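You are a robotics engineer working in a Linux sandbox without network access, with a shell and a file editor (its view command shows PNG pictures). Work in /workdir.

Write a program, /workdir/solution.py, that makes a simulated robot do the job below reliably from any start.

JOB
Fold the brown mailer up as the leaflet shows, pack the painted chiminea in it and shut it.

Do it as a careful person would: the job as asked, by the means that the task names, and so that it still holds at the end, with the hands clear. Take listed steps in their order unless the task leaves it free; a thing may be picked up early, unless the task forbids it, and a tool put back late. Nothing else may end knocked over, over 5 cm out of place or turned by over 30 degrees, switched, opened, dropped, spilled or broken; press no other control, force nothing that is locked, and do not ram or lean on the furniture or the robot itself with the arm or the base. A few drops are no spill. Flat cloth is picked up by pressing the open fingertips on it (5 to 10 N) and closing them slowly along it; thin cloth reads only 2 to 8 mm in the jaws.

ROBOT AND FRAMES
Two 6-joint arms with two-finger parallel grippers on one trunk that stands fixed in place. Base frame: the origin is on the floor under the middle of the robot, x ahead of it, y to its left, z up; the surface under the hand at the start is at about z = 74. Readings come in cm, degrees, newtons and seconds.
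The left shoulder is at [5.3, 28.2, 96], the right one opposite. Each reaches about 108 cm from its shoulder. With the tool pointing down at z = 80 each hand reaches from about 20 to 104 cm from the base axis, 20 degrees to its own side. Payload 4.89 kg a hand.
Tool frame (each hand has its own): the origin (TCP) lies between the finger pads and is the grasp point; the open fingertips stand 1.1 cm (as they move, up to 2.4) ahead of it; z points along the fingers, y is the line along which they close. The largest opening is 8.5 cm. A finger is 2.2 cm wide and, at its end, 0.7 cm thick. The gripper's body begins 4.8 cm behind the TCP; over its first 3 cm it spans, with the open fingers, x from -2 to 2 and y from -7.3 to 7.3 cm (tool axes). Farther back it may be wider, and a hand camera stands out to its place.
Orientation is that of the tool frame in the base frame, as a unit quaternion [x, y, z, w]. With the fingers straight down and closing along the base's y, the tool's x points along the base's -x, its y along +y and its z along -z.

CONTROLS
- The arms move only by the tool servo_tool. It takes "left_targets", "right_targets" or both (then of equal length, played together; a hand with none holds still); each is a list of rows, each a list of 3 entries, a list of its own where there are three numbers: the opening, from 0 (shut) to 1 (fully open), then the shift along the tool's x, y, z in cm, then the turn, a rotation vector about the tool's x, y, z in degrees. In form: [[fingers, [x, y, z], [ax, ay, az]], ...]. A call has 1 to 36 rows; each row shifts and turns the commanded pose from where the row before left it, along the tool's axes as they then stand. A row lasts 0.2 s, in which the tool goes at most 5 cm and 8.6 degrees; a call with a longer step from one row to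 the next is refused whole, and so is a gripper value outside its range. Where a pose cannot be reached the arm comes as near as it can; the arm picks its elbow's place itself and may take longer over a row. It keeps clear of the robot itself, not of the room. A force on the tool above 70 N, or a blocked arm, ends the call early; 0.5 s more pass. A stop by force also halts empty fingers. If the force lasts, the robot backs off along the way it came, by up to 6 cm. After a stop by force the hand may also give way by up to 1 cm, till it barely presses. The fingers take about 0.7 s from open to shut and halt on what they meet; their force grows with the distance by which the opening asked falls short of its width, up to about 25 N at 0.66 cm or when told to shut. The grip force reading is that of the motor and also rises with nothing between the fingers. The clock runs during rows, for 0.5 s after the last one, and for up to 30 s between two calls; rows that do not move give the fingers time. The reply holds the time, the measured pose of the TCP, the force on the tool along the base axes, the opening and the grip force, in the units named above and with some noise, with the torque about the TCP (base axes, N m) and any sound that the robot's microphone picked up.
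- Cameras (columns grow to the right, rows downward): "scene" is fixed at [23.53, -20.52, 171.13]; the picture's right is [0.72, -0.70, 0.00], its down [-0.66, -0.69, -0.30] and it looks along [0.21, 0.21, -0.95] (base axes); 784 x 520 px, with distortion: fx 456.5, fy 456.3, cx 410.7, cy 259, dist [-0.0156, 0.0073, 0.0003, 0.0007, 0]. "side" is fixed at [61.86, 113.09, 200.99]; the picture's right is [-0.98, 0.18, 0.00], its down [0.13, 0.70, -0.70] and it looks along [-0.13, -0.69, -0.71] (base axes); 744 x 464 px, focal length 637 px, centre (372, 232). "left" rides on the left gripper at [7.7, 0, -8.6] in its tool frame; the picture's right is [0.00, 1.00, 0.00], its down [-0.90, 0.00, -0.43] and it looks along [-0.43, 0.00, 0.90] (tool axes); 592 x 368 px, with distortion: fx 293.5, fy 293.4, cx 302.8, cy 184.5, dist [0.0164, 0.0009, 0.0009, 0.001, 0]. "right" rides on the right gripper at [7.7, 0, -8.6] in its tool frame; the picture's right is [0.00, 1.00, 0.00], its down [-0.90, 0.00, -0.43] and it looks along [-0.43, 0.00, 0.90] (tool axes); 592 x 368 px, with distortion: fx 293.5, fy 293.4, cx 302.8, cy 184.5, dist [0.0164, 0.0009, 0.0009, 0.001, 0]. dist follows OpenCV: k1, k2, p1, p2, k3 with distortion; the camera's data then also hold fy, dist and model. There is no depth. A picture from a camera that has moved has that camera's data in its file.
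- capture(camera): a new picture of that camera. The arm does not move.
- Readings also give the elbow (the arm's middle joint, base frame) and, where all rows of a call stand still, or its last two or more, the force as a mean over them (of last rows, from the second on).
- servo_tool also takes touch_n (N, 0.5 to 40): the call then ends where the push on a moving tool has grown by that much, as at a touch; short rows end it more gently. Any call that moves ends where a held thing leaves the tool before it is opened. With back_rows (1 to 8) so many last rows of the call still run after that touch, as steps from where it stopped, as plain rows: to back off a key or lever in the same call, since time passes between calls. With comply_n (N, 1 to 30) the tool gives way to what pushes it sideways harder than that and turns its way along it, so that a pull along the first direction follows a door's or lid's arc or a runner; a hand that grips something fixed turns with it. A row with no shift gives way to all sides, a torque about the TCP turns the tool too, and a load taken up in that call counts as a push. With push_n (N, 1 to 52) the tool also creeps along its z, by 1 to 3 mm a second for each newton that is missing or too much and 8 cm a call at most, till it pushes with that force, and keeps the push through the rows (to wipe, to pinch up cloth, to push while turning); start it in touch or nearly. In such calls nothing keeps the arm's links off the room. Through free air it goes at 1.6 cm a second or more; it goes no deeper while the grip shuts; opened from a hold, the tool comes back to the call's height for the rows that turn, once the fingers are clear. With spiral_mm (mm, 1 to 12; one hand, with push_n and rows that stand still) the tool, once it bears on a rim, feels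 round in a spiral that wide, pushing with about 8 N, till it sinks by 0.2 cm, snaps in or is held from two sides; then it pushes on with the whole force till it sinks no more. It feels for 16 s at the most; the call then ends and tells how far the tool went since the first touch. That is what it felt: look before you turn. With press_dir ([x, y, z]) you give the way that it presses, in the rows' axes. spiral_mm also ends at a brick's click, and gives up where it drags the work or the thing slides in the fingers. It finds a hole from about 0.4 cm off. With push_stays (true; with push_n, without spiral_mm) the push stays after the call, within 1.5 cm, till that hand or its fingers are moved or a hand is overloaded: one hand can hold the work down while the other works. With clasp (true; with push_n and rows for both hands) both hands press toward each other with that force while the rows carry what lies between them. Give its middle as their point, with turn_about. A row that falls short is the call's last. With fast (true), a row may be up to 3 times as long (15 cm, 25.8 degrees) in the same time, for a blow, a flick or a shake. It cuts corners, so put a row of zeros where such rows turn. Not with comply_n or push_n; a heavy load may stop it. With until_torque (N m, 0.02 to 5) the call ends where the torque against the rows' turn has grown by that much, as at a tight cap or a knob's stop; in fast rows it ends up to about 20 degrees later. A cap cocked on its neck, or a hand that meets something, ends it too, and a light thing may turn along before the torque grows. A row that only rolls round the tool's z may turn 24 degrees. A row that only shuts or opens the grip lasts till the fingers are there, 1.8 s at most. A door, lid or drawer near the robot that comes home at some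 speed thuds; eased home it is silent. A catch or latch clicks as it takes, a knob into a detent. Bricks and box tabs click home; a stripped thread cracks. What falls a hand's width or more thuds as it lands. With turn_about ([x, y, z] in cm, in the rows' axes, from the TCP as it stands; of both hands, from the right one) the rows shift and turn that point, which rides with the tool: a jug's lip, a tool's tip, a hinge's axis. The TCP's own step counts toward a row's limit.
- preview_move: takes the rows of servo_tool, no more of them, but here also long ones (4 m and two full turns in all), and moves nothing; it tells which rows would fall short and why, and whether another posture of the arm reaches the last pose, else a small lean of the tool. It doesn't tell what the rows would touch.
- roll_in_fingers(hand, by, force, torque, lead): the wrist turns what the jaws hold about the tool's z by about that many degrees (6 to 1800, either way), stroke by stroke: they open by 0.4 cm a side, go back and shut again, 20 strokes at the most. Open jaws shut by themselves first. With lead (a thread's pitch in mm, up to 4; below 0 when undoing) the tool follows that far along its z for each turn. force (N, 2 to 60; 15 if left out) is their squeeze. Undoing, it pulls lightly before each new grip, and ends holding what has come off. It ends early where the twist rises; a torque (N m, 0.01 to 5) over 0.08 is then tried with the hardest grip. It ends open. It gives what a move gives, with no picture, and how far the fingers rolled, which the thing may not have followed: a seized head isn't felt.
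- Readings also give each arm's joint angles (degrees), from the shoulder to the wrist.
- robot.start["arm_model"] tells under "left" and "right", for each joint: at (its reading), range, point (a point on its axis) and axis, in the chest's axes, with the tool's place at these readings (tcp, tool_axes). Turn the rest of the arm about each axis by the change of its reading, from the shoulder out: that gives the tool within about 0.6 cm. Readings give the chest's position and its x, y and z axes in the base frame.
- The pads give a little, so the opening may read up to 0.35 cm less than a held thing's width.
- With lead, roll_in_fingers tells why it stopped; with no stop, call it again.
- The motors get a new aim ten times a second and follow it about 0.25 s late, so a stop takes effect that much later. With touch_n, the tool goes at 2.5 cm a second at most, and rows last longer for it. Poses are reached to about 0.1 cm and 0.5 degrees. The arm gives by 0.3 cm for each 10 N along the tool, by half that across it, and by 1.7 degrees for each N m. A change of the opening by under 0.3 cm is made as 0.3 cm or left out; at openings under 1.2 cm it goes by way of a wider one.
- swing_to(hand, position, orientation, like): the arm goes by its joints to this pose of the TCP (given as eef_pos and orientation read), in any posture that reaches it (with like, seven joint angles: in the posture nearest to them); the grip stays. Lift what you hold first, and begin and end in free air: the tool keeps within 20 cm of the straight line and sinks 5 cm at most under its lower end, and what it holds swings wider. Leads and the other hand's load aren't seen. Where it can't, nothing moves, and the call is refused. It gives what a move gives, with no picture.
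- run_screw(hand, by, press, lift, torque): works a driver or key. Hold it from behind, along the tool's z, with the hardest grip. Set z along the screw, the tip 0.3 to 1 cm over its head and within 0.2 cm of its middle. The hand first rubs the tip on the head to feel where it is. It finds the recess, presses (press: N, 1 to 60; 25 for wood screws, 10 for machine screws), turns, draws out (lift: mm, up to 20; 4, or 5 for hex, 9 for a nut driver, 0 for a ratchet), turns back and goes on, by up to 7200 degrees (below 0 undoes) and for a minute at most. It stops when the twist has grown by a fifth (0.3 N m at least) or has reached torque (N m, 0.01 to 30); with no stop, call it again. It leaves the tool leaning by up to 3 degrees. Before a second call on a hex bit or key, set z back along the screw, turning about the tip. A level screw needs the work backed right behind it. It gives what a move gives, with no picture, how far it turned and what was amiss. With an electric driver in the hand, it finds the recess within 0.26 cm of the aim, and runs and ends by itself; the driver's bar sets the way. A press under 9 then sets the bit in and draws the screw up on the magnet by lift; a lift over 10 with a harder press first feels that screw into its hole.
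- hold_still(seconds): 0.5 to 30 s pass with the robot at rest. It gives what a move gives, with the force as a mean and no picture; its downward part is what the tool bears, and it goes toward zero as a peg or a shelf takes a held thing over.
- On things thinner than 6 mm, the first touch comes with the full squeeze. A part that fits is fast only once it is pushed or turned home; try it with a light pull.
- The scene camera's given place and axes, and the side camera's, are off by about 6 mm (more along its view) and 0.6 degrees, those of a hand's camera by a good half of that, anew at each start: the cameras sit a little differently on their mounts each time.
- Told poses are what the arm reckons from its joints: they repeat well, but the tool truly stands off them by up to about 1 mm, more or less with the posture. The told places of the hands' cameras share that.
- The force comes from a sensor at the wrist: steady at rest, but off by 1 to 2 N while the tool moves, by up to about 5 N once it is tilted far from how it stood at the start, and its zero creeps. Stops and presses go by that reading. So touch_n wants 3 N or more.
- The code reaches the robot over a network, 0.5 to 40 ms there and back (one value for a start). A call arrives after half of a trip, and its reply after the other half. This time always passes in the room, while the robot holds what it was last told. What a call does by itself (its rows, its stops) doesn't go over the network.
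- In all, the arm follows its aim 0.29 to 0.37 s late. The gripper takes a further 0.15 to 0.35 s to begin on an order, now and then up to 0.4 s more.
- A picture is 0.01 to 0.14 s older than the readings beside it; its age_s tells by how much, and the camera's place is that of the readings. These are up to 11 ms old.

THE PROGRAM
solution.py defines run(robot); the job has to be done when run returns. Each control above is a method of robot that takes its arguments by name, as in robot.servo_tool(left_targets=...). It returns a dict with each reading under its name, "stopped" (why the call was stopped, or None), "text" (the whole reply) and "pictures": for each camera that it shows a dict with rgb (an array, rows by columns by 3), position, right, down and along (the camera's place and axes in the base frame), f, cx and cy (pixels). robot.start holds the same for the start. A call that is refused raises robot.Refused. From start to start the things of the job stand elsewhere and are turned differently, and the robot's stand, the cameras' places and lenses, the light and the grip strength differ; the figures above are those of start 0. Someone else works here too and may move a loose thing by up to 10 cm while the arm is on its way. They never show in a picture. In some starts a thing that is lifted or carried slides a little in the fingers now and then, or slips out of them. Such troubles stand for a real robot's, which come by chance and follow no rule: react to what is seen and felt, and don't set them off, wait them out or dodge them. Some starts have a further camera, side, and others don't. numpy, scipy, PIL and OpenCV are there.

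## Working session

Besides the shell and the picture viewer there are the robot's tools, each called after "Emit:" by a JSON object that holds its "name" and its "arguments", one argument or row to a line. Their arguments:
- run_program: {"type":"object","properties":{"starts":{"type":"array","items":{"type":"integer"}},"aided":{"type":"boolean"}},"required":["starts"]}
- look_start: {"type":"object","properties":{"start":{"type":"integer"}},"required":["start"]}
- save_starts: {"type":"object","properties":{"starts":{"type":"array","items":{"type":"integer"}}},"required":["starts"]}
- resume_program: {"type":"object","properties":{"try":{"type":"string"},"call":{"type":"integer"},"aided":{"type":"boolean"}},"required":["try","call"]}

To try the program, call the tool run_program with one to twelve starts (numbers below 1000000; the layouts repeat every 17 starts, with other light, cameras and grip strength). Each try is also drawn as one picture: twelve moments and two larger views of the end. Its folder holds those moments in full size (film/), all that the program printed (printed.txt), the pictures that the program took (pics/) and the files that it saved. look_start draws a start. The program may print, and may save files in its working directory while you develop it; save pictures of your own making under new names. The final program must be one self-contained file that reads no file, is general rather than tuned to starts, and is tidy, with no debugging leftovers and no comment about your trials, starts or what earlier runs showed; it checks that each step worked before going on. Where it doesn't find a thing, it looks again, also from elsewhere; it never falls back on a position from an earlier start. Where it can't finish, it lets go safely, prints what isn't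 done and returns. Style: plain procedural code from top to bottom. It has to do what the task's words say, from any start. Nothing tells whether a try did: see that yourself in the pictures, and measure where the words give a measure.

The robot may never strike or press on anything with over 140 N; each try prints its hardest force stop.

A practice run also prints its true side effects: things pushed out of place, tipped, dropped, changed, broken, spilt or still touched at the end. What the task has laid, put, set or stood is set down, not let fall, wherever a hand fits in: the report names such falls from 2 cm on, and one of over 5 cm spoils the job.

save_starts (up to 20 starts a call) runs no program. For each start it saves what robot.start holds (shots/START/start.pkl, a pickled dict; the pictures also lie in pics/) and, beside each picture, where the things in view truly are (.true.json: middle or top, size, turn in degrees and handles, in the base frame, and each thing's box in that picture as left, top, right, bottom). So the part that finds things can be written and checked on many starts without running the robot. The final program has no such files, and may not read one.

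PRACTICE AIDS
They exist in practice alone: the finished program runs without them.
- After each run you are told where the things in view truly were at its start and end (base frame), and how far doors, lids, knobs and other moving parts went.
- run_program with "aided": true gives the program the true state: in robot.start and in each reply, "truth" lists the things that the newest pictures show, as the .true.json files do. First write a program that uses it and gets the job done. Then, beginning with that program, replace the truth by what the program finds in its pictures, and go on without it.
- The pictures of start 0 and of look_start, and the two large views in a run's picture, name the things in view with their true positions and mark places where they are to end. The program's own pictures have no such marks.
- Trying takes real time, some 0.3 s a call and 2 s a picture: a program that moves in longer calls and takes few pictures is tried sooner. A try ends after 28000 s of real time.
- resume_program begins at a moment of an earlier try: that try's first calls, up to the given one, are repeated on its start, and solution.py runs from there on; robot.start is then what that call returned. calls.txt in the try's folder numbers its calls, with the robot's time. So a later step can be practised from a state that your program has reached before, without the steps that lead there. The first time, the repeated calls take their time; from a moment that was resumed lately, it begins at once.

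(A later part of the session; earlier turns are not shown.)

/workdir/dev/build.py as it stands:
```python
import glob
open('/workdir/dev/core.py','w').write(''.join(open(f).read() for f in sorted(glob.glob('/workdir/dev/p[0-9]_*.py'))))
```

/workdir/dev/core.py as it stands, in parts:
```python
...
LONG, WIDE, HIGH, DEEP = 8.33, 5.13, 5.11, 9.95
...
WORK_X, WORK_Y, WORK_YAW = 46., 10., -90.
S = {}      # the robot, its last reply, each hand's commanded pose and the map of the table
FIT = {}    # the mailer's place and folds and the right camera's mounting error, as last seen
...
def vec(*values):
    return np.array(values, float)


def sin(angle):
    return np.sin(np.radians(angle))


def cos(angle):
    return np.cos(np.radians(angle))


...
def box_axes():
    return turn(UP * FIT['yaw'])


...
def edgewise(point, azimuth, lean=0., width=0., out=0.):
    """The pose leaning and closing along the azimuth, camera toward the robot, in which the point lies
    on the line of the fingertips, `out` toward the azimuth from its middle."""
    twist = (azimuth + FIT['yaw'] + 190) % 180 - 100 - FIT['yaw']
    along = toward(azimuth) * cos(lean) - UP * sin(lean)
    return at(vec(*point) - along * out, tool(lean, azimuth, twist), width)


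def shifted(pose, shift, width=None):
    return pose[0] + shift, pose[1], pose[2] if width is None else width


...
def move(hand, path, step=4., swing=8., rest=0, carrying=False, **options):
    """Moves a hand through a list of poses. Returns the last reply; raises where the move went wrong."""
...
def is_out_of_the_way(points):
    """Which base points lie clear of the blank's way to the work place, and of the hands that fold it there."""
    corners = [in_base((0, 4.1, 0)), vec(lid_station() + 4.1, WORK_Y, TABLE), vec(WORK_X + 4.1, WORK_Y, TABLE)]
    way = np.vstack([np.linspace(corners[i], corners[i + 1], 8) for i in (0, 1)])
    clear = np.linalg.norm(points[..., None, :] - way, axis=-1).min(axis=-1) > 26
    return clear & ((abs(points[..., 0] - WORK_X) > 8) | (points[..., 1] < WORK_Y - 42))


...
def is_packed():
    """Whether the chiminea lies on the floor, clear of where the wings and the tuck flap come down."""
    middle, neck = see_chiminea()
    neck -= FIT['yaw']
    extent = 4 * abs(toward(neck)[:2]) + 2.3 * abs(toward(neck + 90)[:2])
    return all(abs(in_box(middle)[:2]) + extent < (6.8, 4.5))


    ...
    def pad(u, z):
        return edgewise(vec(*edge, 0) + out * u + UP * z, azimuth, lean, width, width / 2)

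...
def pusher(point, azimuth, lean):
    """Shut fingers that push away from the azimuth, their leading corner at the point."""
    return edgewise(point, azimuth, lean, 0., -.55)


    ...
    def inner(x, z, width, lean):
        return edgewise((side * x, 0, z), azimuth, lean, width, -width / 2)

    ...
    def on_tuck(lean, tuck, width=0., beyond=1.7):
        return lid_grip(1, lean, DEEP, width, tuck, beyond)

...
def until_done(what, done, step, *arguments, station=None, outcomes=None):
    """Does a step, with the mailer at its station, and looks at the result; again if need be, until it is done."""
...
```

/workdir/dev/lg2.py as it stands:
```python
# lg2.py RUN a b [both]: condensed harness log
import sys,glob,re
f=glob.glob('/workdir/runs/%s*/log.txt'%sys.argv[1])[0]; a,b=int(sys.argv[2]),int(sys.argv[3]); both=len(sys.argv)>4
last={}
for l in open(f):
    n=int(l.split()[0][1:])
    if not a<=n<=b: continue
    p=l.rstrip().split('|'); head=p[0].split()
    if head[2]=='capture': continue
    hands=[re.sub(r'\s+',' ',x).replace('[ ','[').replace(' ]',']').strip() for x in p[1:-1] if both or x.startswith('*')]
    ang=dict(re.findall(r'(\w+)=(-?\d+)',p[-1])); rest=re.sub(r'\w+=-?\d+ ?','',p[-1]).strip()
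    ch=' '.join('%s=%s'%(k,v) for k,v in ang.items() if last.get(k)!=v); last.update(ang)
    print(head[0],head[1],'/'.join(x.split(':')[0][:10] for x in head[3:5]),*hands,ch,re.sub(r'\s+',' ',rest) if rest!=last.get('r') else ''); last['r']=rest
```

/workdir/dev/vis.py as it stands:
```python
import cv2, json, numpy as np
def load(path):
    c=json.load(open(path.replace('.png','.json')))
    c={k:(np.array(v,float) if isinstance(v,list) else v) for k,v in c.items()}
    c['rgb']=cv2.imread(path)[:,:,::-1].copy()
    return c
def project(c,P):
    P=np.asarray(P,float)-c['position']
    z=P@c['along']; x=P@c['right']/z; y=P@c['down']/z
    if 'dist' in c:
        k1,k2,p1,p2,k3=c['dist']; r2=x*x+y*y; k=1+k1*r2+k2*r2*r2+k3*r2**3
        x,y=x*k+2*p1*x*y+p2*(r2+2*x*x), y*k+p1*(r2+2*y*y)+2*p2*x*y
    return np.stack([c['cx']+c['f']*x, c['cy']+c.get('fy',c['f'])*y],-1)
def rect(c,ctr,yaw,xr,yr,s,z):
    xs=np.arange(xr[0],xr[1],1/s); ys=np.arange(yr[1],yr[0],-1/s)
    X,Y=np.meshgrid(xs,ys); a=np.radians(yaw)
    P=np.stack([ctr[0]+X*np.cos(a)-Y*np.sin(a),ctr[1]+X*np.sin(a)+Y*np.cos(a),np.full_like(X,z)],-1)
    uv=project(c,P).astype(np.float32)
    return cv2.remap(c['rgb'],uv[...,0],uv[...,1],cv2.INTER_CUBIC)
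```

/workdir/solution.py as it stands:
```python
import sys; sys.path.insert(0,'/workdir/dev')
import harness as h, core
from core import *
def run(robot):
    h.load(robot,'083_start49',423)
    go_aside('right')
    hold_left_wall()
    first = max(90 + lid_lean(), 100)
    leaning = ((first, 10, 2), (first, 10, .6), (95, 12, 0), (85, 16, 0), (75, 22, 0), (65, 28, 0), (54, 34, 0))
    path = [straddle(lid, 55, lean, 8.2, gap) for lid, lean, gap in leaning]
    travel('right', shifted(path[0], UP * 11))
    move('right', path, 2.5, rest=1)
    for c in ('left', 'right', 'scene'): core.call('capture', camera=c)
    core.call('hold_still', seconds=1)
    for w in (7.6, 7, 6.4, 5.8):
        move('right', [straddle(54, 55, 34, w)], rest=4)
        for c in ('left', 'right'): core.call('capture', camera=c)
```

```bash
cd /workdir && python dev/lg2.py 084 424 452 both | cut -c1-260; ls runs/084_start49/pics | tail -20; grep -n "^#43[0-3]" runs/083_start49/log.txt | cut -c1-400; cat dev/mont.py
```

```text
#424 t=993 go_aside/run l [-36.08 -4.21 21.55] F[0.1 -0.3 0.6] w2.59 *r [29.45 -8.99 22.97] F[0.2 -0.6 -0.2] w8.51 F=90 B=90 L=-15 T=53 Lfe=89 Lw=94 Lo=89 Lt=92 Li=87 Rw=92 Ro=89 Rt=90 box [ 0.2 -0.2] 0 t0
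#425 t=996 travel/hold_down *l [-8.76 -1.14 10.91] F[0.3 1.5 1.1] w2.59 r [29.45 -8.98 22.96] F[0.1 -0.6 -0.3] w8.51  
#427 t=999 feel_for/hold_down *l [-8.74 -1.07 5.63] F[-0.2 0.5 1.6] w2.59 r [29.45 -8.99 22.97] F[0.1 -0.5 -0.3] w8.51 Ri=89 
#428 t=1002 feel_for/hold_down *l [-8.77 -1.02 4.28] F[0.4 1.2 3.] w2.59 r [29.45 -8.99 22.97] F[0.1 -0.4 -0.4] w8.51  box [ 0.2 -0.2] 0 t0 stopped in row 11 (left hand): the force on the to
#429 t=1004 keep_press/hold_down *l [-8.81 -1.03 4.15] F[-0.4 -0.7 11.9] w2.80 r [29.45 -9.01 22.97] F[0.1 -0.6 -0.4] w8.51 Lo=90 box [ 0.2 -0.2] 0 t0
#430 t=1008 travel/run l [-8.8 -1.01 4.17] F[0.1 -0.9 13.6] w2.75 *r [0.01 4.7 22.76] F[0.1 -1.1 0.] w8.19 Lo=89 box [ 0.1 -0.2] 0 t0
#431 t=1011 run/<module> l [-8.8 -1.02 4.17] F[0. -0.9 13.4] w2.75 *r [-0.02 -1.86 12.98] F[0.9 0.7 2.] w8.24 B=92 L=30 Lo=90 
#435 t=1013 <module>/_run_code l [-8.8 -1.02 4.17] F[-0. -0.6 13.4] w2.75 r [-0.02 -1.87 12.97] F[0.7 0.7 2.1] w8.24 Rbe=89 
#436 t=1015 run/<module> l [-8.8 -1.02 4.17] F[-0.1 -0.6 13.5] w2.75 *r [-0.04 -1.64 12.71] F[0.8 -0.1 1.5] w7.68 L=31 
#439 t=1016 run/<module> l [-8.8 -1.02 4.17] F[-0.1 -0.7 13.6] w2.75 *r [-0.01 -1.35 12.49] F[-0.4 0.5 0.1] w7.12  box [ 0.2 -0.2] 0 t0
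#442 t=1018 run/<module> l [-8.79 -1.02 4.17] F[0.2 -0.7 13.6] w2.75 *r [0.02 -1.15 12.38] F[1. 0.3 0.9] w6.43 L=30 Lo=89 box [ 0.2 -0.3] 0 t0
#445 t=1020 run/<module> l [-8.79 -1.02 4.17] F[0.3 -0.6 13.5] w2.75 *r [-0. -0.89 12.23] F[0.4 -0.7 1.7] w5.89 T=56 
494_right.json
494_right.png
495_scene.json
495_scene.png
498_left.json
498_left.png
499_right.json
499_right.png
501_left.json
501_left.png
502_right.json
502_right.png
504_left.json
504_left.png
505_right.json
505_right.png
507_left.json
507_left.png
508_right.json
508_right.png
93:#430 t=1010 servo_tool travel:178 bring_lid_down:1088 shut_lid:1101 |l [-8.83 -1.03  4.18] F[-0.1 -0.4 13.3] w2.75 |*r [-0.02  4.74 22.71] F[-0.  -0.8  0.3] w8.19 | F=90 B=90 L=-15 T=53 Lfe=89 Lw=94 Lo=89 Lt=92 Li=87 Rw=92 Ro=89 Rt=90 Ri=89 box [ 0.2 -0.2] 0 t0 
94:#431 t=1012 servo_tool bring_lid_down:1089 shut_lid:1101 until_done:1122 |l [-8.82 -1.02  4.18] F[-0.5 -0.2 13.4] w2.75 |*r [ 0.   -1.83 13.01] F[-1.1  1.6  0.6] w8.29 | F=90 B=92 L=30 T=53 Lfe=89 Lw=94 Lo=90 Lt=92 Li=87 Rw=92 Ro=89 Rt=90 Ri=89 box [ 0.2 -0.2] 0 t0 
95:#432 t=1015 servo_tool bring_lid_down:1090 shut_lid:1101 until_done:1122 |l [-8.83 -1.18  4.19] F[-1.1 -4.7 13.9] w2.75 |*r [ 0.04 -0.98 12.3 ] F[1.6 7.4 5.3] w5.52 | F=90 B=92 L=18 T=88 Lfe=90 Lw=94 Lo=90 Lt=92 Li=87 Rbe=89 Rw=92 Rt=90 Ri=89 box [ 0.1 -2. ] -3 t0 stopped in row 5 (right hand): the held thing left
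96:#433 t=1016 servo_tool bring_lid_down:1090 shut_lid:1101 until_done:1122 |l [-8.83 -1.16  4.19] F[-0.8 -3.5 13.1] w2.75 |*r [ 0.05 -0.95 12.27] F[ 0.8 -2.2  2.2] w5.79 | F=90 B=91 L=18 T=85 Lfe=90 Lw=94 Lo=90 Lt=92 Li=87 Rbe=89 Rw=92 Rt=90 Ri=89 box [ 0.1 -2. ] -3 t0 
import sys,glob,cv2,numpy as np,json,os
sys.path.insert(0,'/workdir/dev')
from vis import *
# usage: mont.py run cams(comma) x,y,z halfsize first last
run=glob.glob('/workdir/runs/%s*'%sys.argv[1])[0]; cams=sys.argv[2].split(',')
P=np.array(eval(sys.argv[3]),float); hs=float(sys.argv[4])
fs=[f for f in sorted(glob.glob(run+'/pics/*.png')) if f.split('_')[-1][:-4] in cams and not os.path.basename(f).startswith('000')]
if len(sys.argv)>5: fs=eval('fs[%s]'%sys.argv[5])
W=int(os.environ.get('W',400)); NC=int(os.environ.get('NC',4)); out=[]
for f in fs:
    c=load(f); im=c['rgb'][:,:,::-1]
    if 'left' in f or 'right' in f:
        t=np.zeros((W,W,3),np.uint8); k=cv2.resize(im,(W,W*368//592),interpolation=cv2.INTER_AREA); t[:k.shape[0]]=k
    else:
        u=project(c,P); r=c['f']*hs/np.linalg.norm(P-c['position']); s=W/(2*r)
        t=cv2.warpAffine(im,np.array([[s,0,W/2-s*u[0]],[0,s,W/2-s*u[1]]]),(W,W),flags=cv2.INTER_CUBIC)
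    t=((t/255.)**.7*255).astype(np.uint8)
    cv2.putText(t,os.path.basename(f)[:-4],(4,14),0,.5,(0,0,255),1); out.append(t)
NC=min(NC,len(out))
while len(out)%NC: out.append(out[0]*0)
cv2.imwrite('/tmp/a.png',np.vstack([np.hstack(out[i:i+NC]) for i in range(0,len(out),NC)]))
```

```bash
cd /workdir && ls pics | head -30; ls /tmp/*.png | head -30; grep -l "" runs/00[2-6]*/solution.py | head; ls runs | head -8; ls runs/002*/pics runs/003*/pics | head -40
```

```text
/tmp/a.png
/tmp/b.png
/tmp/m0.png
/tmp/m1.png
/tmp/m2.png
runs/002_start1/solution.py
runs/003_start1/solution.py
runs/004_start3/solution.py
runs/005_start11/solution.py
runs/006_start11/solution.py
002_start1
003_start1
004_start3
005_start11
006_start11
007_start11
008_start11
009_start3
runs/002_start1/pics:
000_left.json
000_left.png
000_right.json
000_right.png
000_scene.json
000_scene.png
000_side.json
000_side.png
005_left.json
005_left.png
007_left.json
007_left.png
009_left.json
009_left.png
011_left.json
011_left.png
014_left.json
014_left.png
016_left.json
016_left.png
017_side.json
017_side.png
018_scene.json
018_scene.png

runs/003_start1/pics:
000_left.json
000_left.png
000_right.json
000_right.png
000_scene.json
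000_scene.png
000_side.json
000_side.png
036_left.json
036_left.png
038_left.json
038_left.png
041_left.json
```

```bash
cd /workdir && grep -c "left the tool" runs/07[1-3]*/dev.txt | tr '\n' ' '; echo; grep -h "left the tool" runs/07[1-3]*/dev.txt runs/078*/dev.txt | sed -E 's/^ *#[0-9]+ //; s/:[0-9]+//g; s/stopped in row [0-9]+//' | cut -c1-150 | sort | uniq -c | sort -rn | head -20
```

```text
runs/071_start34/dev.txt:2 runs/071_start35/dev.txt:2 runs/071_start36/dev.txt:2 runs/071_start37/dev.txt:3 runs/071_start38/dev.txt:1 runs/071_start39/dev.txt:2 runs/072_start40/dev.txt:2 runs/072_start41/dev.txt:2 runs/072_start42/dev.txt:2 runs/072_start43/dev.txt:4 runs/072_start44/dev.txt:2 runs/072_start45/dev.txt:2 runs/073_start46/dev.txt:2 runs/073_start47/dev.txt:3 runs/073_start48/dev.txt:3 runs/073_start49/dev.txt:4 runs/073_start50/dev.txt:2 runs/073_start56/dev.txt:3 
     14 ['fold_side_wall', 'until_done']  (right hand): the held thing left the tool; the commanded pose is now the measured one
     12 ['fold_side_wall', 'until_done']  (left hand): the held thing left the tool; the commanded pose is now the measured one
      8 ['roll_side_wall', 'fold_side_wall']  (left hand): the held thing left the tool; the commanded pose is now the measured one
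      5 ['roll_side_wall', 'fold_side_wall']  (right hand): the held thing left the tool; the commanded pose is now the measured one
      4 ['bring_lid_down', 'shut_lid']  (right hand): the held thing left the tool; the commanded pose is now the measured one
```

```bash
cd /workdir && python - <<'E'
import cv2,numpy as np,glob
fs=sorted(glob.glob('runs/002_start1/pics/0*_left.png'))[1:]
ims=[cv2.imread(f) for f in fs][:6]
cv2.imwrite('/tmp/a.png',np.vstack([np.hstack(ims[i:i+2]) for i in (0,2,4)]))
E
```

```text
(no output)
```

View /tmp/a.png

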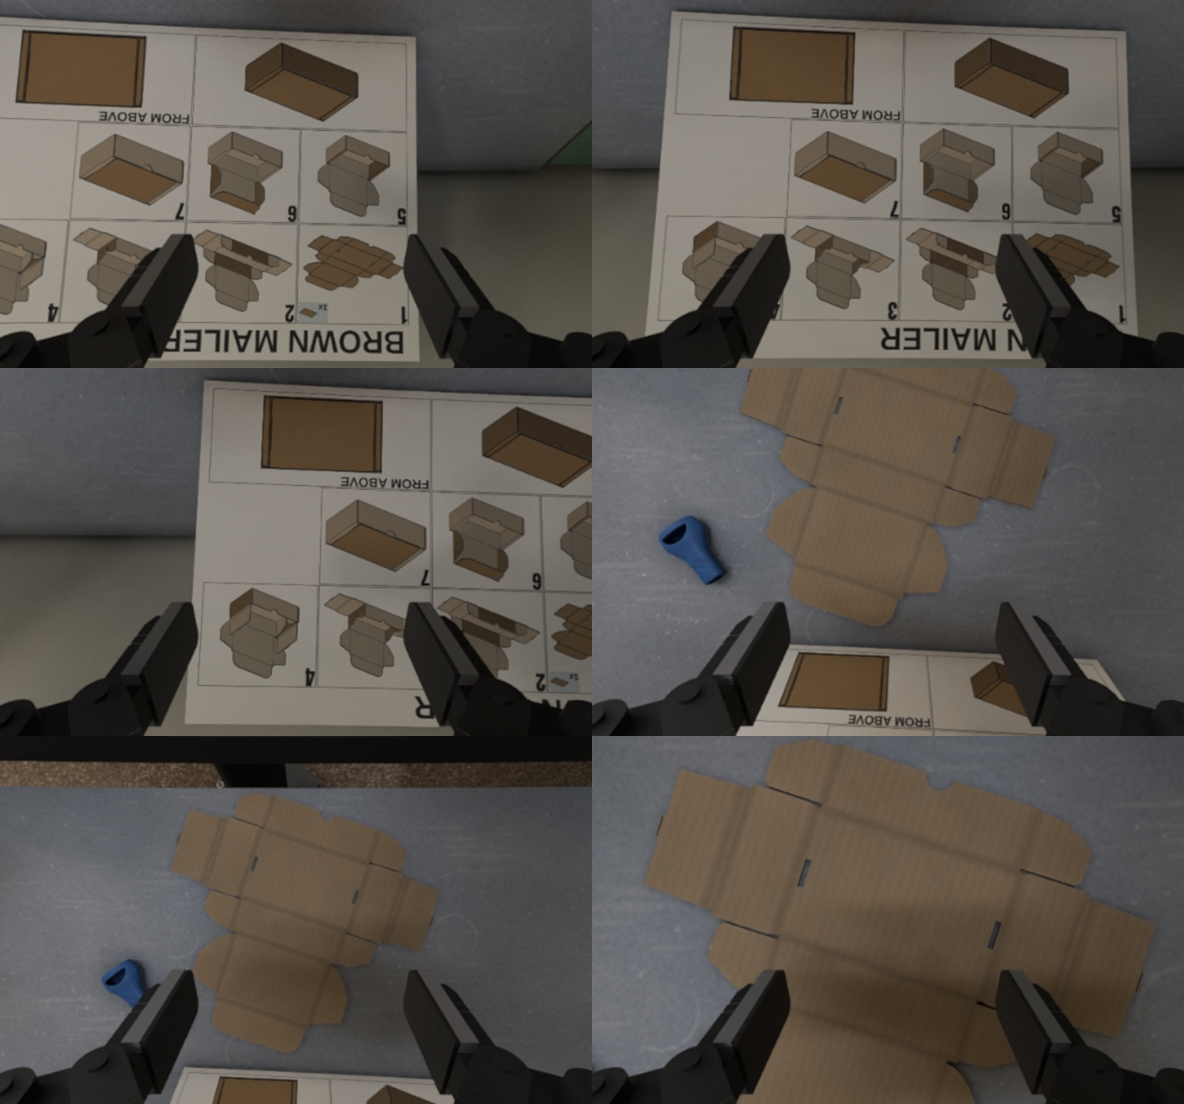

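```bash
cd /workdir && python dev/build.py && awk 'length>120 {print FILENAME":"FNR": "length": "$0}' dev/p1_base.py dev/p2_see.py dev/p3_fold.py; python -m pyflakes dev/core.py 2>&1 | head
```

```text
dev/p2_see.py:254: 122:         around = [vec(*place.values()) + (x, y, yaw) for x in (-9, 0, 9) for y in (-9, 0, 9) for yaw in range(-42, 43, 7)]
dev/p2_see.py:316: 125:         view['marked'] = cv2.dilate(np.uint8((view['contrast'] > .035) | (abs(cv2.blur(view['warmth'], (5, 5))) > .2)), None)
dev/p3_fold.py:78: 125:     usable = (room > 5.5) & (points[..., 1] < WORK_Y) & (cv2.erode(np.uint8(is_out_of_the_way(points)), np.ones((5, 5))) > 0)
dev/p3_fold.py:149: 121:             move(hand, [pad(length * (cos(a) - 1) + .1, ground + .7 * length) for a in np.linspace(55, last, 6)], rest=2)
dev/p3_fold.py:191: 121:     move(hand, [pusher((x, y, z), -90, lean) for y, z, lean in ((-10.4, 1.2, 5), (-9.4, 1.6, 5), (-7.6, 2.9, 10))] + arc)
dev/p3_fold.py:300: 126:     behind = [edgewise((side * x, end * y, z), azimuth, 48) for x, y, z in ((15, 11.5, 2.5), (10.9, 11.5, 1), (10.9, 7.5, 1))]
dev/p3_fold.py:303: 125:     move(hand, [shifted(S[hand], box_axes() @ vec(side * x, -end * y, z)) for x, y, z in ((0, 1.2, 2), (2, 2, 7.5))], rest=2)
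dev/p3_fold.py:334: 129:         move(hand, [inner(LONG + radius * cos(angle) + .55 * cos(lean), .14 + radius * sin(angle) - .55 * sin(lean), width, lean)
dev/p3_fold.py:468: 130:     move('right', [on_tuck(np.interp(tuck, (0, 60), (lean, 25)), tuck) for tuck in np.linspace(0, 105, 15)[1:]], swing=6., rest=4)
dev/p3_fold.py:560: 127:             until_done('fold the ' + name, lambda: FIT[name] > 60, fold_ear, side, end, station=station, outcomes=[{name: 92}])
dev/p3_fold.py:570: 132:     until_done('pack the chiminea', lambda: S.pop('set down', False) and is_packed(), move_chiminea, carry_into_mailer, outcomes=[])
python3.13: No module named pyflakes
```

```bash
cd /workdir && cp dev/core.py old/core_083.py && python - <<'E'
def rep(f, a, b):
    s = open(f).read(); assert s.count(a) == 1, (a, s.count(a)); open(f, 'w').write(s.replace(a, b))
f = 'dev/p2_see.py'
rep(f, """        around = [vec(*place.values()) + (x, y, yaw) for x in (-9, 0, 9) for y in (-9, 0, 9) for yaw in range(-42, 43, 7)]
""", """        around = [vec(*place.values()) + (x, y, yaw)
                  for x in (-9, 0, 9) for y in (-9, 0, 9) for yaw in range(-42, 43, 7)]
""")
rep(f, """        view['marked'] = cv2.dilate(np.uint8((view['contrast'] > .035) | (abs(cv2.blur(view['warmth'], (5, 5))) > .2)), None)
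""", """        coloured = abs(cv2.blur(view['warmth'], (5, 5))) > .2
        view['marked'] = cv2.dilate(np.uint8(coloured | (view['contrast'] > .035)), None)
""")
f = 'dev/p3_fold.py'
rep(f, """    usable = (room > 5.5) & (points[..., 1] < WORK_Y) & (cv2.erode(np.uint8(is_out_of_the_way(points)), np.ones((5, 5))) > 0)
""", """    clear = cv2.erode(np.uint8(is_out_of_the_way(points)), np.ones((5, 5))) > 0
    usable = clear & (room > 5.5) & (points[..., 1] < WORK_Y)
""")
rep(f, """            move(hand, [pad(length * (cos(a) - 1) + .1, ground + .7 * length) for a in np.linspace(55, last, 6)], rest=2)
""", """            angles = np.linspace(55, last, 6)
            move(hand, [pad(length * (cos(a) - 1) + .1, ground + .7 * length) for a in angles], rest=2)
""")
rep(f, """    move(hand, [pusher((x, y, z), -90, lean) for y, z, lean in ((-10.4, 1.2, 5), (-9.4, 1.6, 5), (-7.6, 2.9, 10))] + arc)
""", """    under = [pusher((x, y, z), -90, lean) for y, z, lean in ((-10.4, 1.2, 5), (-9.4, 1.6, 5), (-7.6, 2.9, 10))]
    move(hand, under + arc)
""")
rep(f, """    behind = [edgewise((side * x, end * y, z), azimuth, 48) for x, y, z in ((15, 11.5, 2.5), (10.9, 11.5, 1), (10.9, 7.5, 1))]
""", """    behind = [edgewise((side * x, end * y, z), azimuth, 48)
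              for x, y, z in ((15, 11.5, 2.5), (10.9, 11.5, 1), (10.9, 7.5, 1))]
""")
rep(f, """    move(hand, [shifted(S[hand], box_axes() @ vec(side * x, -end * y, z)) for x, y, z in ((0, 1.2, 2), (2, 2, 7.5))], rest=2)
""", """    away = [shifted(S[hand], box_axes() @ vec(side * x, -end * y, z)) for x, y, z in ((0, 1.2, 2), (2, 2, 7.5))]
    move(hand, away, rest=2)
""")
rep(f, """        move(hand, [inner(LONG + radius * cos(angle) + .55 * cos(lean), .14 + radius * sin(angle) - .55 * sin(lean), width, lean)
                    for radius, angle, lean, width in under], 1.)
""", """        move(hand, [inner(LONG + r * cos(angle) + .55 * cos(lean), .14 + r * sin(angle) - .55 * sin(lean), width, lean)
                    for r, angle, lean, width in under], 1.)
""")
rep(f, """    move('right', [on_tuck(np.interp(tuck, (0, 60), (lean, 25)), tuck) for tuck in np.linspace(0, 105, 15)[1:]], swing=6., rest=4)
""", """    over = [on_tuck(np.interp(tuck, (0, 60), (lean, 25)), tuck) for tuck in np.linspace(0, 105, 15)[1:]]
    move('right', over, swing=6., rest=4)
""")
rep(f, """            until_done('fold the ' + name, lambda: FIT[name] > 60, fold_ear, side, end, station=station, outcomes=[{name: 92}])
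""", """            until_done('fold the ' + name, lambda: FIT[name] > 60, fold_ear, side, end,
                       station=station, outcomes=[{name: 92}])
""")
rep(f, """    until_done('pack the chiminea', lambda: S.pop('set down', False) and is_packed(), move_chiminea, carry_into_mailer, outcomes=[])
""", """    until_done('pack the chiminea', lambda: S.pop('set down', False) and is_packed(), move_chiminea, carry_into_mailer,
               outcomes=[])
""")
E
python dev/build.py && awk 'length>120 {print FILENAME":"FNR": "length}' dev/core.py; cp dev/core.py solution.py; python -c "import ast;ast.parse(open('solution.py').read())"
```

```text
(no output)
```

Emit:
{"name": "run_program", "arguments": {
  "starts": [51,52,53,54]
}}

```text
start 51: the program ran to its end; ended at 970 s after 412 calls; force stops 1, the hardest at 70 N; side effects: none; picture: runs/085_start51/film.png
truly, at the start (base frame, cm): brown mailer middle [38.2, 6.2, 74.1], turned -60.0 degrees; painted chiminea middle [35.3, -16.8, 75.3], turned 17.0 degrees; brown mailer inside top [38.5, 6.4, 74.3], turned -60.0 degrees; brown mailer tuck flap middle [57.6, 17.4, 74.1], turned to -0.0 degrees (shut 90.0, open 0.0); mailer leaflet middle [76.6, 1.1, 87.3], turned -82.0 degrees; brown mailer left lid wing middle [47.0, 21.7, 74.1], turned to 0.0 degrees (shut 90.0, open 0.0); brown mailer lid middle [51.4, 13.8, 74.1], turned to -0.0 degrees (shut 90.0, open 0.0); brown mailer right inner wall middle [46.4, -8.2, 74.1], turned to 0.0 degrees (shut 90.0, open 0.0); brown mailer left back ear middle [39.6, 18.8, 74.1], turned to 0.0 degrees (shut 90.0, open 0.0); brown mailer right lid wing middle [55.9, 6.0, 74.1], turned to 0.0 degrees (shut 90.0, open 0.0); brown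 mailer back wall middle [44.8, 10.1, 74.1], turned to -0.0 degrees (shut 90.0, open 0.0); brown mailer right wall top middle [45.0, -5.7, 74.1], turned to -0.0 degrees (shut 90.0, open 0.0); brown mailer right back ear middle [49.8, 1.1, 74.1], turned to 0.0 degrees (shut 90.0, open 0.0); brown mailer right outer wall middle [43.6, -3.2, 74.1], turned to -0.0 degrees (shut 90.0, open 0.0); brown mailer left outer wall middle [32.7, 15.7, 74.1], turned to -0.0 degrees (shut 90.0, open 0.0); brown mailer left wall top middle [31.3, 18.2, 74.1], turned to -0.0 degrees (shut 90.0, open 0.0)
truly, at the end (base frame, cm): brown mailer middle [45.7, 10.1, 74.1], turned -90.0 degrees; painted chiminea middle [44.1, 10.1, 75.6], turned 2.0 degrees; brown mailer inside top [46.1, 10.1, 74.3], turned -90.0 degrees; brown mailer right wall top middle [45.7, 2.1, 79.3], turned to 89.1 degrees (shut 90.0, open 0.0); brown mailer right outer wall middle [45.7, 1.7, 76.7], turned to 89.4 degrees (shut 90.0, open 0.0); brown mailer right front ear middle [42.7, 2.1, 76.6], turned to 89.4 degrees (shut 90.0, open 0.0); brown mailer right inner wall middle [45.7, 2.5, 76.8], turned to 90.1 degrees (shut 90.0, open 0.0); brown mailer right lid wing middle [45.7, 3.1, 77.2], turned to 95.6 degrees (shut 90.0, open 0.0); brown mailer right back ear middle [48.5, 2.1, 76.5], turned to 89.4 degrees (shut 90.0, open 0.0); brown mailer left wall top middle [45.7, 18.1, 79.3], turned to 89.6 degrees (shut 90.0, open 0.0); brown mailer left outer wall middle [45.7, 18.5, 76.7], turned to 89.4 degrees (shut 90.0, open 0.0); brown mailer left front ear middle [42.7, 18.1, 76.6], turned to 89.4 degrees (shut 90.0, open 0.0); brown mailer left inner wall middle [45.7, 17.7, 76.8], turned to 89.6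 degrees (shut 90.0, open 0.0); brown mailer left lid wing middle [45.7, 17.2, 77.2], turned to 92.8 degrees (shut 90.0, open 0.0); brown mailer lid middle [45.7, 10.1, 79.0], turned to 91.5 degrees (shut 90.0, open 0.0); brown mailer left back ear middle [48.5, 18.1, 76.5], turned to 89.4 degrees (shut 90.0, open 0.0)
truly, parts that move: brown mailer tuck flap turns from 90 (shut) to 0 (open) degrees: -0 at the start, -38 to 108.7 on the way, 88 at the end; brown mailer left lid wing turns from 90 (shut) to 0 (open) degrees: 0 at the start, 0 to 165 on the way, 92.8 at the end; brown mailer lid turns from 90 (shut) to 0 (open) degrees: -0 at the start, -44.9 to 91.5 on the way, 91.5 at the end; brown mailer right inner wall turns from 90 (shut) to 0 (open) degrees: 0 at the start, 0 to 139.5 on the way, 90.1 at the end; brown mailer left back ear turns from 90 (shut) to 0 (open) degrees: 0 at the start, -77 to 162.9 on the way, 89.4 at the end; brown mailer right lid wing turns from 90 (shut) to 0 (open) degrees: 0 at the start, -10.4 to 169.4 on the way, 95.6 at the end; brown mailer back wall turns from 90 (shut) to 0 (open) degrees: -0 at the start, -0.1 to 162 on the way, 91.2 at the end; brown mailer right wall top turns from 90 (shut) to 0 (open) degrees: -0 at the start, -0.1 to 92.7 on the way, 89.1 at the end
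While pressing the left wall home: the left hand was stopped: stopped in row 3 (right hand): the force on the tool passed its limit at 70 N (the readings are from after the stop); the commanded pose is now the measured one
The mailer is folded, packed and shut.

start 52: the program ran to its end; ended at 1058 s after 443 calls; force stops 0; side effects: none; picture: runs/085_start52/film.png
truly, at the start (base frame, cm): brown mailer middle [33.5, 13.4, 74.1], turned -108.0 degrees; painted chiminea middle [49.2, -11.1, 75.3], turned -53.0 degrees; brown mailer inside top [33.8, 13.3, 74.3], turned -108.0 degrees; brown mailer left inner wall middle [38.6, 29.2, 74.1], turned to -0.0 degrees (shut 90.0, open 0.0); mailer leaflet middle [71.1, 16.6, 87.3], turned -93.0 degrees; brown mailer left wall top middle [37.7, 26.5, 74.1], turned to -0.0 degrees (shut 90.0, open 0.0); brown mailer left back ear middle [43.8, 20.8, 74.1], turned to 0.0 degrees (shut 90.0, open 0.0); brown mailer right lid wing middle [45.3, 0.1, 74.1], turned to 0.0 degrees (shut 90.0, open 0.0); brown mailer left lid wing middle [50.8, 17.3, 74.1], turned to 0.0 degrees (shut 90.0, open 0.0); brown mailer tuck flap middle [54.8, 6.5, 74.1], turned to -0.0 degrees (shut 90.0, open 0.0); brown mailer left outer wall middle [36.8, 23.8, 74.1], turned to -0.0 degrees (shut 90.0, open 0.0); brown mailer lid middle [48.0, 8.7, 74.1], turned to -0.0 degrees (shut 90.0, open 0.0); brown mailer left front ear middle [29.4, 25.5, 74.1], turned to -0.0 degrees (shut 90.0, open 0.0); brown mailer right back ear middle [37.5, 1.3, 74.1], turned to 0.0 degrees (shut 90.0, open 0.0); drive roller middle [48.1, -49.5, 76.2], turned 179.0 degrees
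truly, at the end (base frame, cm): brown mailer middle [46.4, 10.2, 74.1], turned -90.0 degrees; painted chiminea middle [45.3, 10.2, 75.6], turned 2.0 degrees; brown mailer inside top [46.8, 10.2, 74.3], turned -90.0 degrees; brown mailer right wall top middle [46.3, 2.2, 79.3], turned to 85.8 degrees (shut 90.0, open 0.0); brown mailer right outer wall middle [46.3, 1.9, 76.7], turned to 89.4 degrees (shut 90.0, open 0.0); brown mailer right front ear middle [43.4, 2.2, 76.6], turned to 89.4 degrees (shut 90.0, open 0.0); brown mailer right inner wall middle [46.3, 2.6, 76.8], turned to 93.4 degrees (shut 90.0, open 0.0); brown mailer right lid wing middle [46.4, 3.2, 77.2], turned to 94.4 degrees (shut 90.0, open 0.0); brown mailer right back ear middle [49.2, 2.2, 76.5], turned to 89.4 degrees (shut 90.0, open 0.0); brown mailer left wall top middle [46.4, 18.2, 79.2], turned to 92.6 degrees (shut 90.0, open 0.0); cap block middle [30.0, -43.0, 75.5], turned -90.0 degrees; brown mailer left outer wall middle [46.4, 18.6, 76.7], turned to 89.5 degrees (shut 90.0, open 0.0); brown mailer left front ear middle [43.4, 18.2, 76.6], turned to 89.4 degrees (shut 90.0, open 0.0); brown mailer left inner wall middle [46.4, 17.9, 76.7], turned to 86.6 degrees (shut 90.0, open 0.0); brown mailer lid middle [46.4, 10.2, 79.0], turned to 91.5 degrees (shut 90.0, open 0.0); brown mailer left lid wing middle [46.4, 17.3, 77.2], turned to 93.1 degrees (shut 90.0, open 0.0)
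truly, parts that move: brown mailer left inner wall turns from 90 (shut) to 0 (open) degrees: -0 at the start, -0 to 138.6 on the way, 86.6 at the end; brown mailer left wall top turns from 90 (shut) to 0 (open) degrees: -0 at the start, -0.2 to 94.3 on the way, 92.6 at the end; brown mailer left back ear turns from 90 (shut) to 0 (open) degrees: 0 at the start, -78.8 to 163.9 on the way, 89.4 at the end; brown mailer right lid wing turns from 90 (shut) to 0 (open) degrees: 0 at the start, -10 to 167.3 on the way, 94.4 at the end; brown mailer left lid wing turns from 90 (shut) to 0 (open) degrees: 0 at the start, 0 to 164.8 on the way, 93.1 at the end; brown mailer tuck flap turns from 90 (shut) to 0 (open) degrees: -0 at the start, -36.8 to 107.1 on the way, 88 at the end; brown mailer left outer wall turns from 90 (shut) to 0 (open) degrees: -0 at the start, -0 to 90.6 on the way, 89.5 at the end; brown mailer lid turns from 90 (shut) to 0 (open) degrees: -0 at the start, -45.2 to 91.5 on the way, 91.5 at the end
While trying to lay the chiminea aside: the chiminea no longer lies where it was seen
While trying to fold the front wall: the mailer no longer seems to lie where it was seen
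The mailer is folded, packed and shut.

start 53: the program ran to its end; ended at 966 s after 409 calls; force stops 0; side effects: none; picture: runs/085_start53/film.png
truly, at the start (base frame, cm): brown mailer middle [45.1, 6.2, 74.1], turned -126.0 degrees; painted chiminea middle [38.2, -18.1, 75.3], turned -80.0 degrees; brown mailer inside top [45.4, 5.9, 74.3], turned -126.0 degrees; brown mailer left inner wall middle [55.0, 19.5, 74.1], turned to -0.0 degrees (shut 90.0, open 0.0); brown mailer left wall top middle [53.3, 17.3, 74.1], turned to -0.0 degrees (shut 90.0, open 0.0); brown mailer left outer wall middle [51.6, 14.9, 74.1], turned to -0.0 degrees (shut 90.0, open 0.0); mailer leaflet middle [83.9, 15.1, 87.3], turned -89.0 degrees; brown mailer left back ear middle [57.3, 9.9, 74.1], turned to 0.0 degrees (shut 90.0, open 0.0); brown mailer left front ear middle [45.1, 18.9, 74.1], turned to -0.0 degrees (shut 90.0, open 0.0); drive roller middle [58.1, -49.5, 76.2], turned 179.0 degrees; brown mailer left lid wing middle [62.8, 4.3, 74.1], turned to 0.0 degrees (shut 90.0, open 0.0); roller rest middle [54.5, -48.5, 74.6], turned -90.0 degrees; idle roller middle [51.1, -48.5, 76.2], turned -179.0 degrees; brown mailer back wall middle [51.3, 1.6, 74.1], turned to -0.0 degrees (shut 90.0, open 0.0); brown mailer front wall middle [38.9, 10.7, 74.1], turned to 0.0 degrees (shut 90.0, open 0.0); brown mailer tuck flap middle [63.1, -7.2, 74.1], turned to -0.0 degrees (shut 90.0, open 0.0)
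truly, at the end (base frame, cm): brown mailer middle [46.1, 10.0, 74.1], turned -88.0 degrees; painted chiminea middle [44.8, 9.7, 75.6], turned 2.0 degrees; brown mailer inside top [46.5, 10.0, 74.3], turned -88.0 degrees; brown mailer right wall top middle [46.4, 2.0, 79.3], turned to 87.6 degrees (shut 90.0, open 0.0); brown mailer right front ear middle [43.5, 1.9, 76.6], turned to 89.4 degrees (shut 90.0, open 0.0); brown mailer right outer wall middle [46.4, 1.7, 76.7], turned to 89.4 degrees (shut 90.0, open 0.0); brown mailer right inner wall middle [46.4, 2.4, 76.8], turned to 91.6 degrees (shut 90.0, open 0.0); brown mailer right lid wing middle [46.4, 3.0, 77.2], turned to 94.1 degrees (shut 90.0, open 0.0); brown mailer right back ear middle [49.3, 2.1, 76.5], turned to 89.4 degrees (shut 90.0, open 0.0); cap block middle [40.0, -43.0, 75.5], turned -90.0 degrees; brown mailer left wall top middle [45.8, 18.0, 79.3], turned to 90.3 degrees (shut 90.0, open 0.0); brown mailer left outer wall middle [45.8, 18.4, 76.7], turned to 89.4 degrees (shut 90.0, open 0.0); brown mailer left front ear middle [42.9, 17.9, 76.6], turned to 89.4 degrees (shut 90.0, open 0.0); brown mailer left inner wall middle [45.8, 17.7, 76.8], turned to 88.9 degrees (shut 90.0, open 0.0); brown mailer left lid wing middle [45.9, 17.1, 77.2], turned to 93.3 degrees (shut 90.0, open 0.0); brown mailer left back ear middle [48.7, 18.1, 76.5], turned to 89.4 degrees (shut 90.0, open 0.0)
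truly, parts that move: brown mailer left inner wall turns from 90 (shut) to 0 (open) degrees: -0 at the start, -0 to 139.1 on the way, 88.9 at the end; brown mailer left wall top turns from 90 (shut) to 0 (open) degrees: -0 at the start, -0.2 to 93.3 on the way, 90.3 at the end; brown mailer left outer wall turns from 90 (shut) to 0 (open) degrees: -0 at the start, -0 to 90.6 on the way, 89.4 at the end; brown mailer left back ear turns from 90 (shut) to 0 (open) degrees: 0 at the start, -78.8 to 168.8 on the way, 89.4 at the end; brown mailer left front ear turns from 90 (shut) to 0 (open) degrees: -0 at the start, -76.7 to 167.3 on the way, 89.4 at the end; brown mailer left lid wing turns from 90 (shut) to 0 (open) degrees: 0 at the start, 0 to 165.2 on the way, 93.3 at the end; brown mailer back wall turns from 90 (shut) to 0 (open) degrees: -0 at the start, -0.1 to 163.2 on the way, 91.1 at the end; brown mailer front wall turns from 90 (shut) to 0 (open) degrees: 0 at the start, 0 to 160.3 on the way, 89.4 at the end
The mailer is folded, packed and shut.

start 54: the program ran to its end; ended at 959 s after 401 calls; force stops 0; side effects: none; picture: runs/085_start54/film.png
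truly, at the start (base frame, cm): brown mailer middle [54.5, 10.9, 74.1], turned -67.0 degrees; painted chiminea middle [65.7, -10.7, 75.3], turned -41.0 degrees; brown mailer inside top [54.9, 11.1, 74.3], turned -67.0 degrees; brown mailer left lid wing middle [65.0, 25.3, 74.1], turned to 0.0 degrees (shut 90.0, open 0.0); brown mailer left back ear middle [57.4, 23.3, 74.1], turned to 0.0 degrees (shut 90.0, open 0.0); brown mailer left inner wall middle [47.9, 26.1, 74.1], turned to -0.0 degrees (shut 90.0, open 0.0); brown mailer left wall top middle [49.0, 23.5, 74.1], turned to -0.0 degrees (shut 90.0, open 0.0); brown mailer left outer wall middle [50.2, 20.9, 74.1], turned to -0.0 degrees (shut 90.0, open 0.0); brown mailer lid middle [68.5, 16.9, 74.1], turned to -0.0 degrees (shut 90.0, open 0.0); drive roller middle [63.1, -49.5, 76.2], turned 179.0 degrees; brown mailer tuck flap middle [75.1, 19.8, 74.1], turned to -0.0 degrees (shut 90.0, open 0.0); brown mailer back wall middle [61.6, 14.0, 74.1], turned to -0.0 degrees (shut 90.0, open 0.0); idle roller middle [56.1, -48.5, 76.2], turned -179.0 degrees; brown mailer right inner wall middle [61.1, -4.3, 74.1], turned to 0.0 degrees (shut 90.0, open 0.0); roller rest middle [59.5, -48.5, 74.6], turned -90.0 degrees; brown mailer left front ear middle [43.5, 17.3, 74.1], turned to -0.0 degrees (shut 90.0, open 0.0)
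truly, at the end (base frame, cm): brown mailer middle [46.0, 10.2, 74.1], turned -91.0 degrees; painted chiminea middle [44.6, 10.2, 75.6], turned 0.0 degrees; brown mailer inside top [46.4, 10.2, 74.3], turned -91.0 degrees; brown mailer right wall top middle [45.9, 2.2, 79.3], turned to 90.3 degrees (shut 90.0, open 0.0); brown mailer right outer wall middle [45.9, 1.8, 76.7], turned to 89.4 degrees (shut 90.0, open 0.0); brown mailer right front ear middle [43.0, 2.2, 76.6], turned to 89.4 degrees (shut 90.0, open 0.0); brown mailer right inner wall middle [45.9, 2.5, 76.8], turned to 88.9 degrees (shut 90.0, open 0.0); brown mailer right lid wing middle [46.0, 3.1, 77.2], turned to 93.0 degrees (shut 90.0, open 0.0); brown mailer right back ear middle [48.8, 2.1, 76.5], turned to 89.4 degrees (shut 90.0, open 0.0); cap block middle [45.0, -43.0, 75.5], turned -90.0 degrees; brown mailer left wall top middle [46.2, 18.2, 79.2], turned to 93.3 degrees (shut 90.0, open 0.0); brown mailer left outer wall middle [46.2, 18.5, 76.7], turned to 89.5 degrees (shut 90.0, open 0.0); brown mailer left front ear middle [43.2, 18.2, 76.6], turned to 89.4 degrees (shut 90.0, open 0.0); brown mailer left inner wall middle [46.1, 17.8, 76.7], turned to 85.9 degrees (shut 90.0, open 0.0); brown mailer left lid wing middle [46.2, 17.3, 77.2], turned to 93.5 degrees (shut 90.0, open 0.0); brown mailer left back ear middle [49.0, 18.2, 76.5], turned to 89.4 degrees (shut 90.0, open 0.0)
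truly, parts that move: brown mailer left lid wing turns from 90 (shut) to 0 (open) degrees: 0 at the start, 0 to 165.6 on the way, 93.5 at the end; brown mailer left back ear turns from 90 (shut) to 0 (open) degrees: 0 at the start, -78.2 to 165 on the way, 89.4 at the end; brown mailer left inner wall turns from 90 (shut) to 0 (open) degrees: -0 at the start, -0 to 141.3 on the way, 85.9 at the end; brown mailer left wall top turns from 90 (shut) to 0 (open) degrees: -0 at the start, -0.2 to 94.9 on the way, 93.3 at the end; brown mailer left outer wall turns from 90 (shut) to 0 (open) degrees: -0 at the start, -0 to 90.6 on the way, 89.5 at the end; brown mailer lid turns from 90 (shut) to 0 (open) degrees: -0 at the start, -45.5 to 91.5 on the way, 91.5 at the end; brown mailer tuck flap turns from 90 (shut) to 0 (open) degrees: -0 at the start, -36.2 to 108.8 on the way, 87.9 at the end; brown mailer back wall turns from 90 (shut) to 0 (open) degrees: -0 at the start, -0.1 to 162.4 on the way, 91 at the end
The mailer is folded, packed and shut.
```

View /workdir/runs/085_start51/film.png

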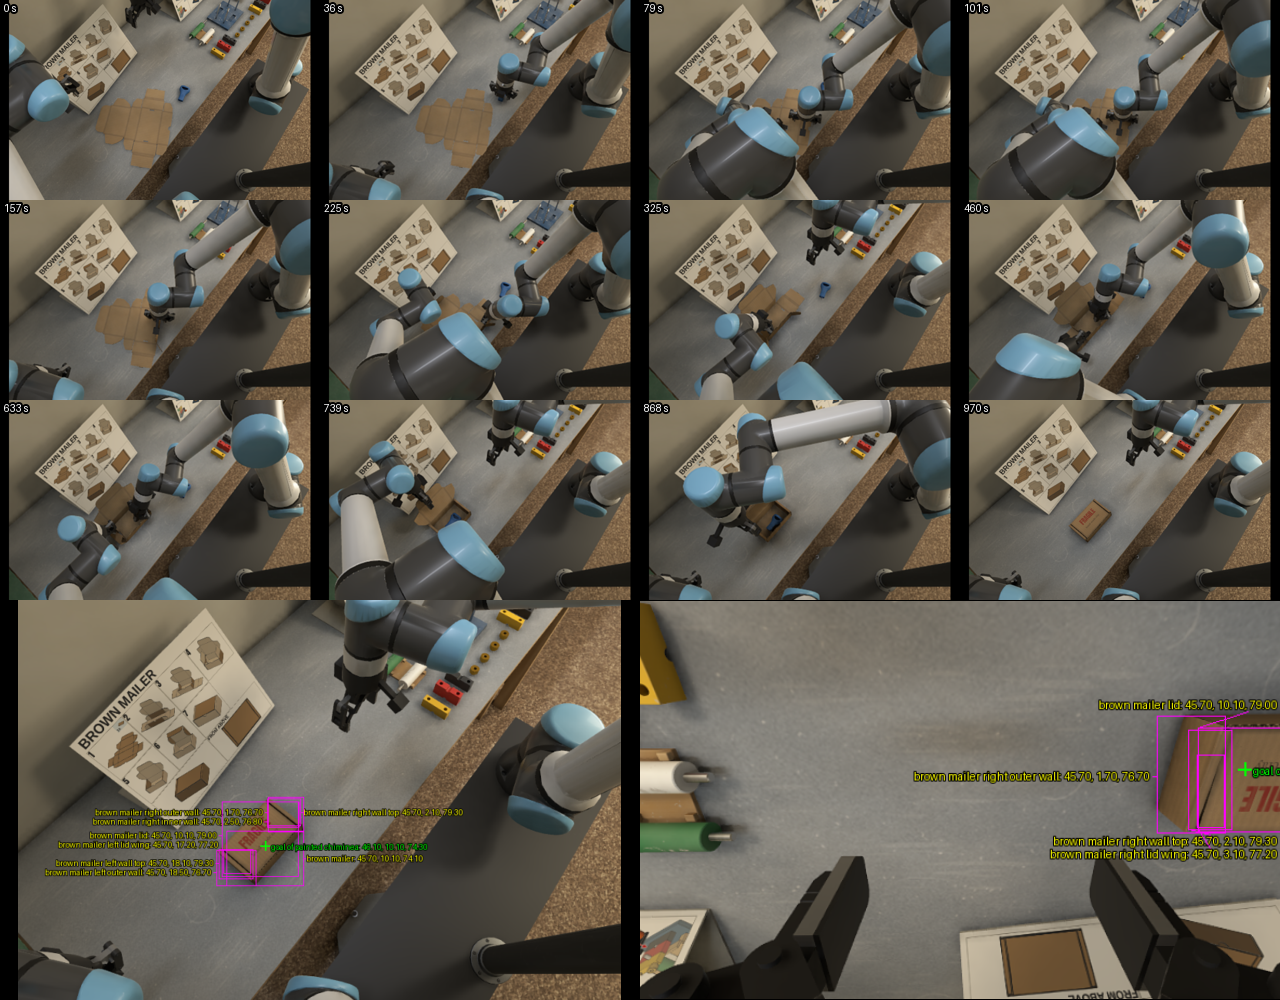

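```bash
cd /workdir && cp solution.py old/core_085.py; grep -n -i "limit\|70 N" runs/085_start51/calls.txt | head; head -5 runs/085_start51/calls.txt; sed -n 285,330p runs/085_start51/calls.txt | cut -c1-200; grep -h "limit at" runs/07*/dev.txt runs/08*/dev.txt | cut -c1-200
```

```text
1 2.7 s servo_tool
2 6.5 s servo_tool
3 6.5 s capture
4 8.4 s servo_tool
5 8.4 s capture
285 654.1 s servo_tool
286 656.2 s servo_tool
287 657.6 s servo_tool
288 659.6 s servo_tool
289 660.9 s servo_tool
290 662.1 s servo_tool
291 663.3 s servo_tool
292 664.5 s servo_tool
293 666.1 s servo_tool
294 668.2 s servo_tool
295 669.8 s servo_tool
296 672.8 s servo_tool
297 677.7 s servo_tool
298 681.5 s servo_tool
299 681.5 s capture
300 687.0 s servo_tool
301 687.0 s capture
302 691.7 s servo_tool
303 691.7 s capture
304 696.1 s servo_tool
305 696.2 s capture
306 699.6 s servo_tool
307 701.8 s servo_tool
308 706.9 s servo_tool
309 709.4 s servo_tool
310 711.4 s servo_tool
311 712.7 s servo_tool
312 714.1 s servo_tool
313 720.7 s servo_tool
314 720.7 s capture
315 726.2 s servo_tool
316 726.2 s capture
317 730.2 s servo_tool
318 730.2 s capture
319 733.0 s servo_tool
320 737.0 s servo_tool
321 737.0 s capture
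322 739.0 s servo_tool
323 741.2 s servo_tool
324 743.0 s servo_tool
325 746.0 s servo_tool
326 750.9 s servo_tool
327 753.4 s hold_still
328 756.4 s servo_tool
329 759.4 s servo_tool
330 761.0 s servo_tool
   #272 ['fold_side_wall:921', 'until_done:1073'] stopped in row 4 (left hand): the force on the tool passed its limit at 70 N (the readings are from after the stop); the commanded pose is now the mea
>> 272 While trying to lock the right wall: the right hand was stopped: stopped in row 4 (left hand): the force on the tool passed its limit at 70 N (the readings are from after the stop); the command
   #298 ['fold_side_wall:935', 'until_done:1073'] stopped in row 3 (right hand): the force on the tool passed its limit at 70 N (the readings are from after the stop); the commanded pose is now the me
>> 298 While trying to lock the right wall: the right hand was stopped: stopped in row 3 (right hand): the force on the tool passed its limit at 70 N (the readings are from after the stop); the comman
   #244 ['go:929', 'press_side_wall:932'] stopped in row 2 (left hand): the force on the tool passed its limit at 70 N (the readings are from after the stop); the commanded pose is now the measured on
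```

```bash
cd /workdir && grep -l "limit at" runs/07*/dev.txt runs/08*/dev.txt; for f in $(grep -l "limit at" runs/07*/dev.txt runs/08*/dev.txt); do grep -h "^   #.*limit at" $f | cut -c1-60; done; sed -n 255,285p runs/085_start51/calls.txt | tr '\n' ';'
```

```text
runs/073_start50/dev.txt
runs/075_start50/dev.txt
   #272 ['fold_side_wall:921', 'until_done:1073'] stopped in
   #298 ['fold_side_wall:935', 'until_done:1073'] stopped in
   #244 ['go:929', 'press_side_wall:932'] stopped in row 2 (
255 599.3 s servo_tool;256 600.3 s servo_tool;257 601.8 s servo_tool;258 603.2 s servo_tool;259 604.6 s servo_tool;260 606.0 s servo_tool;261 607.5 s servo_tool;262 609.5 s servo_tool;263 611.1 s servo_tool;264 612.1 s servo_tool;265 613.5 s servo_tool;266 615.0 s servo_tool;267 616.4 s servo_tool;268 617.8 s servo_tool;269 619.3 s servo_tool;270 621.7 s servo_tool;271 623.9 s servo_tool;272 625.7 s servo_tool;273 628.0 s servo_tool;274 632.6 s servo_tool;275 636.4 s servo_tool;276 637.6 s servo_tool;277 638.7 s servo_tool;278 640.7 s servo_tool;279 642.6 s servo_tool;280 644.2 s servo_tool;281 645.8 s servo_tool;282 647.4 s servo_tool;283 649.7 s servo_tool;284 651.5 s servo_tool;285 654.1 s servo_tool;
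```

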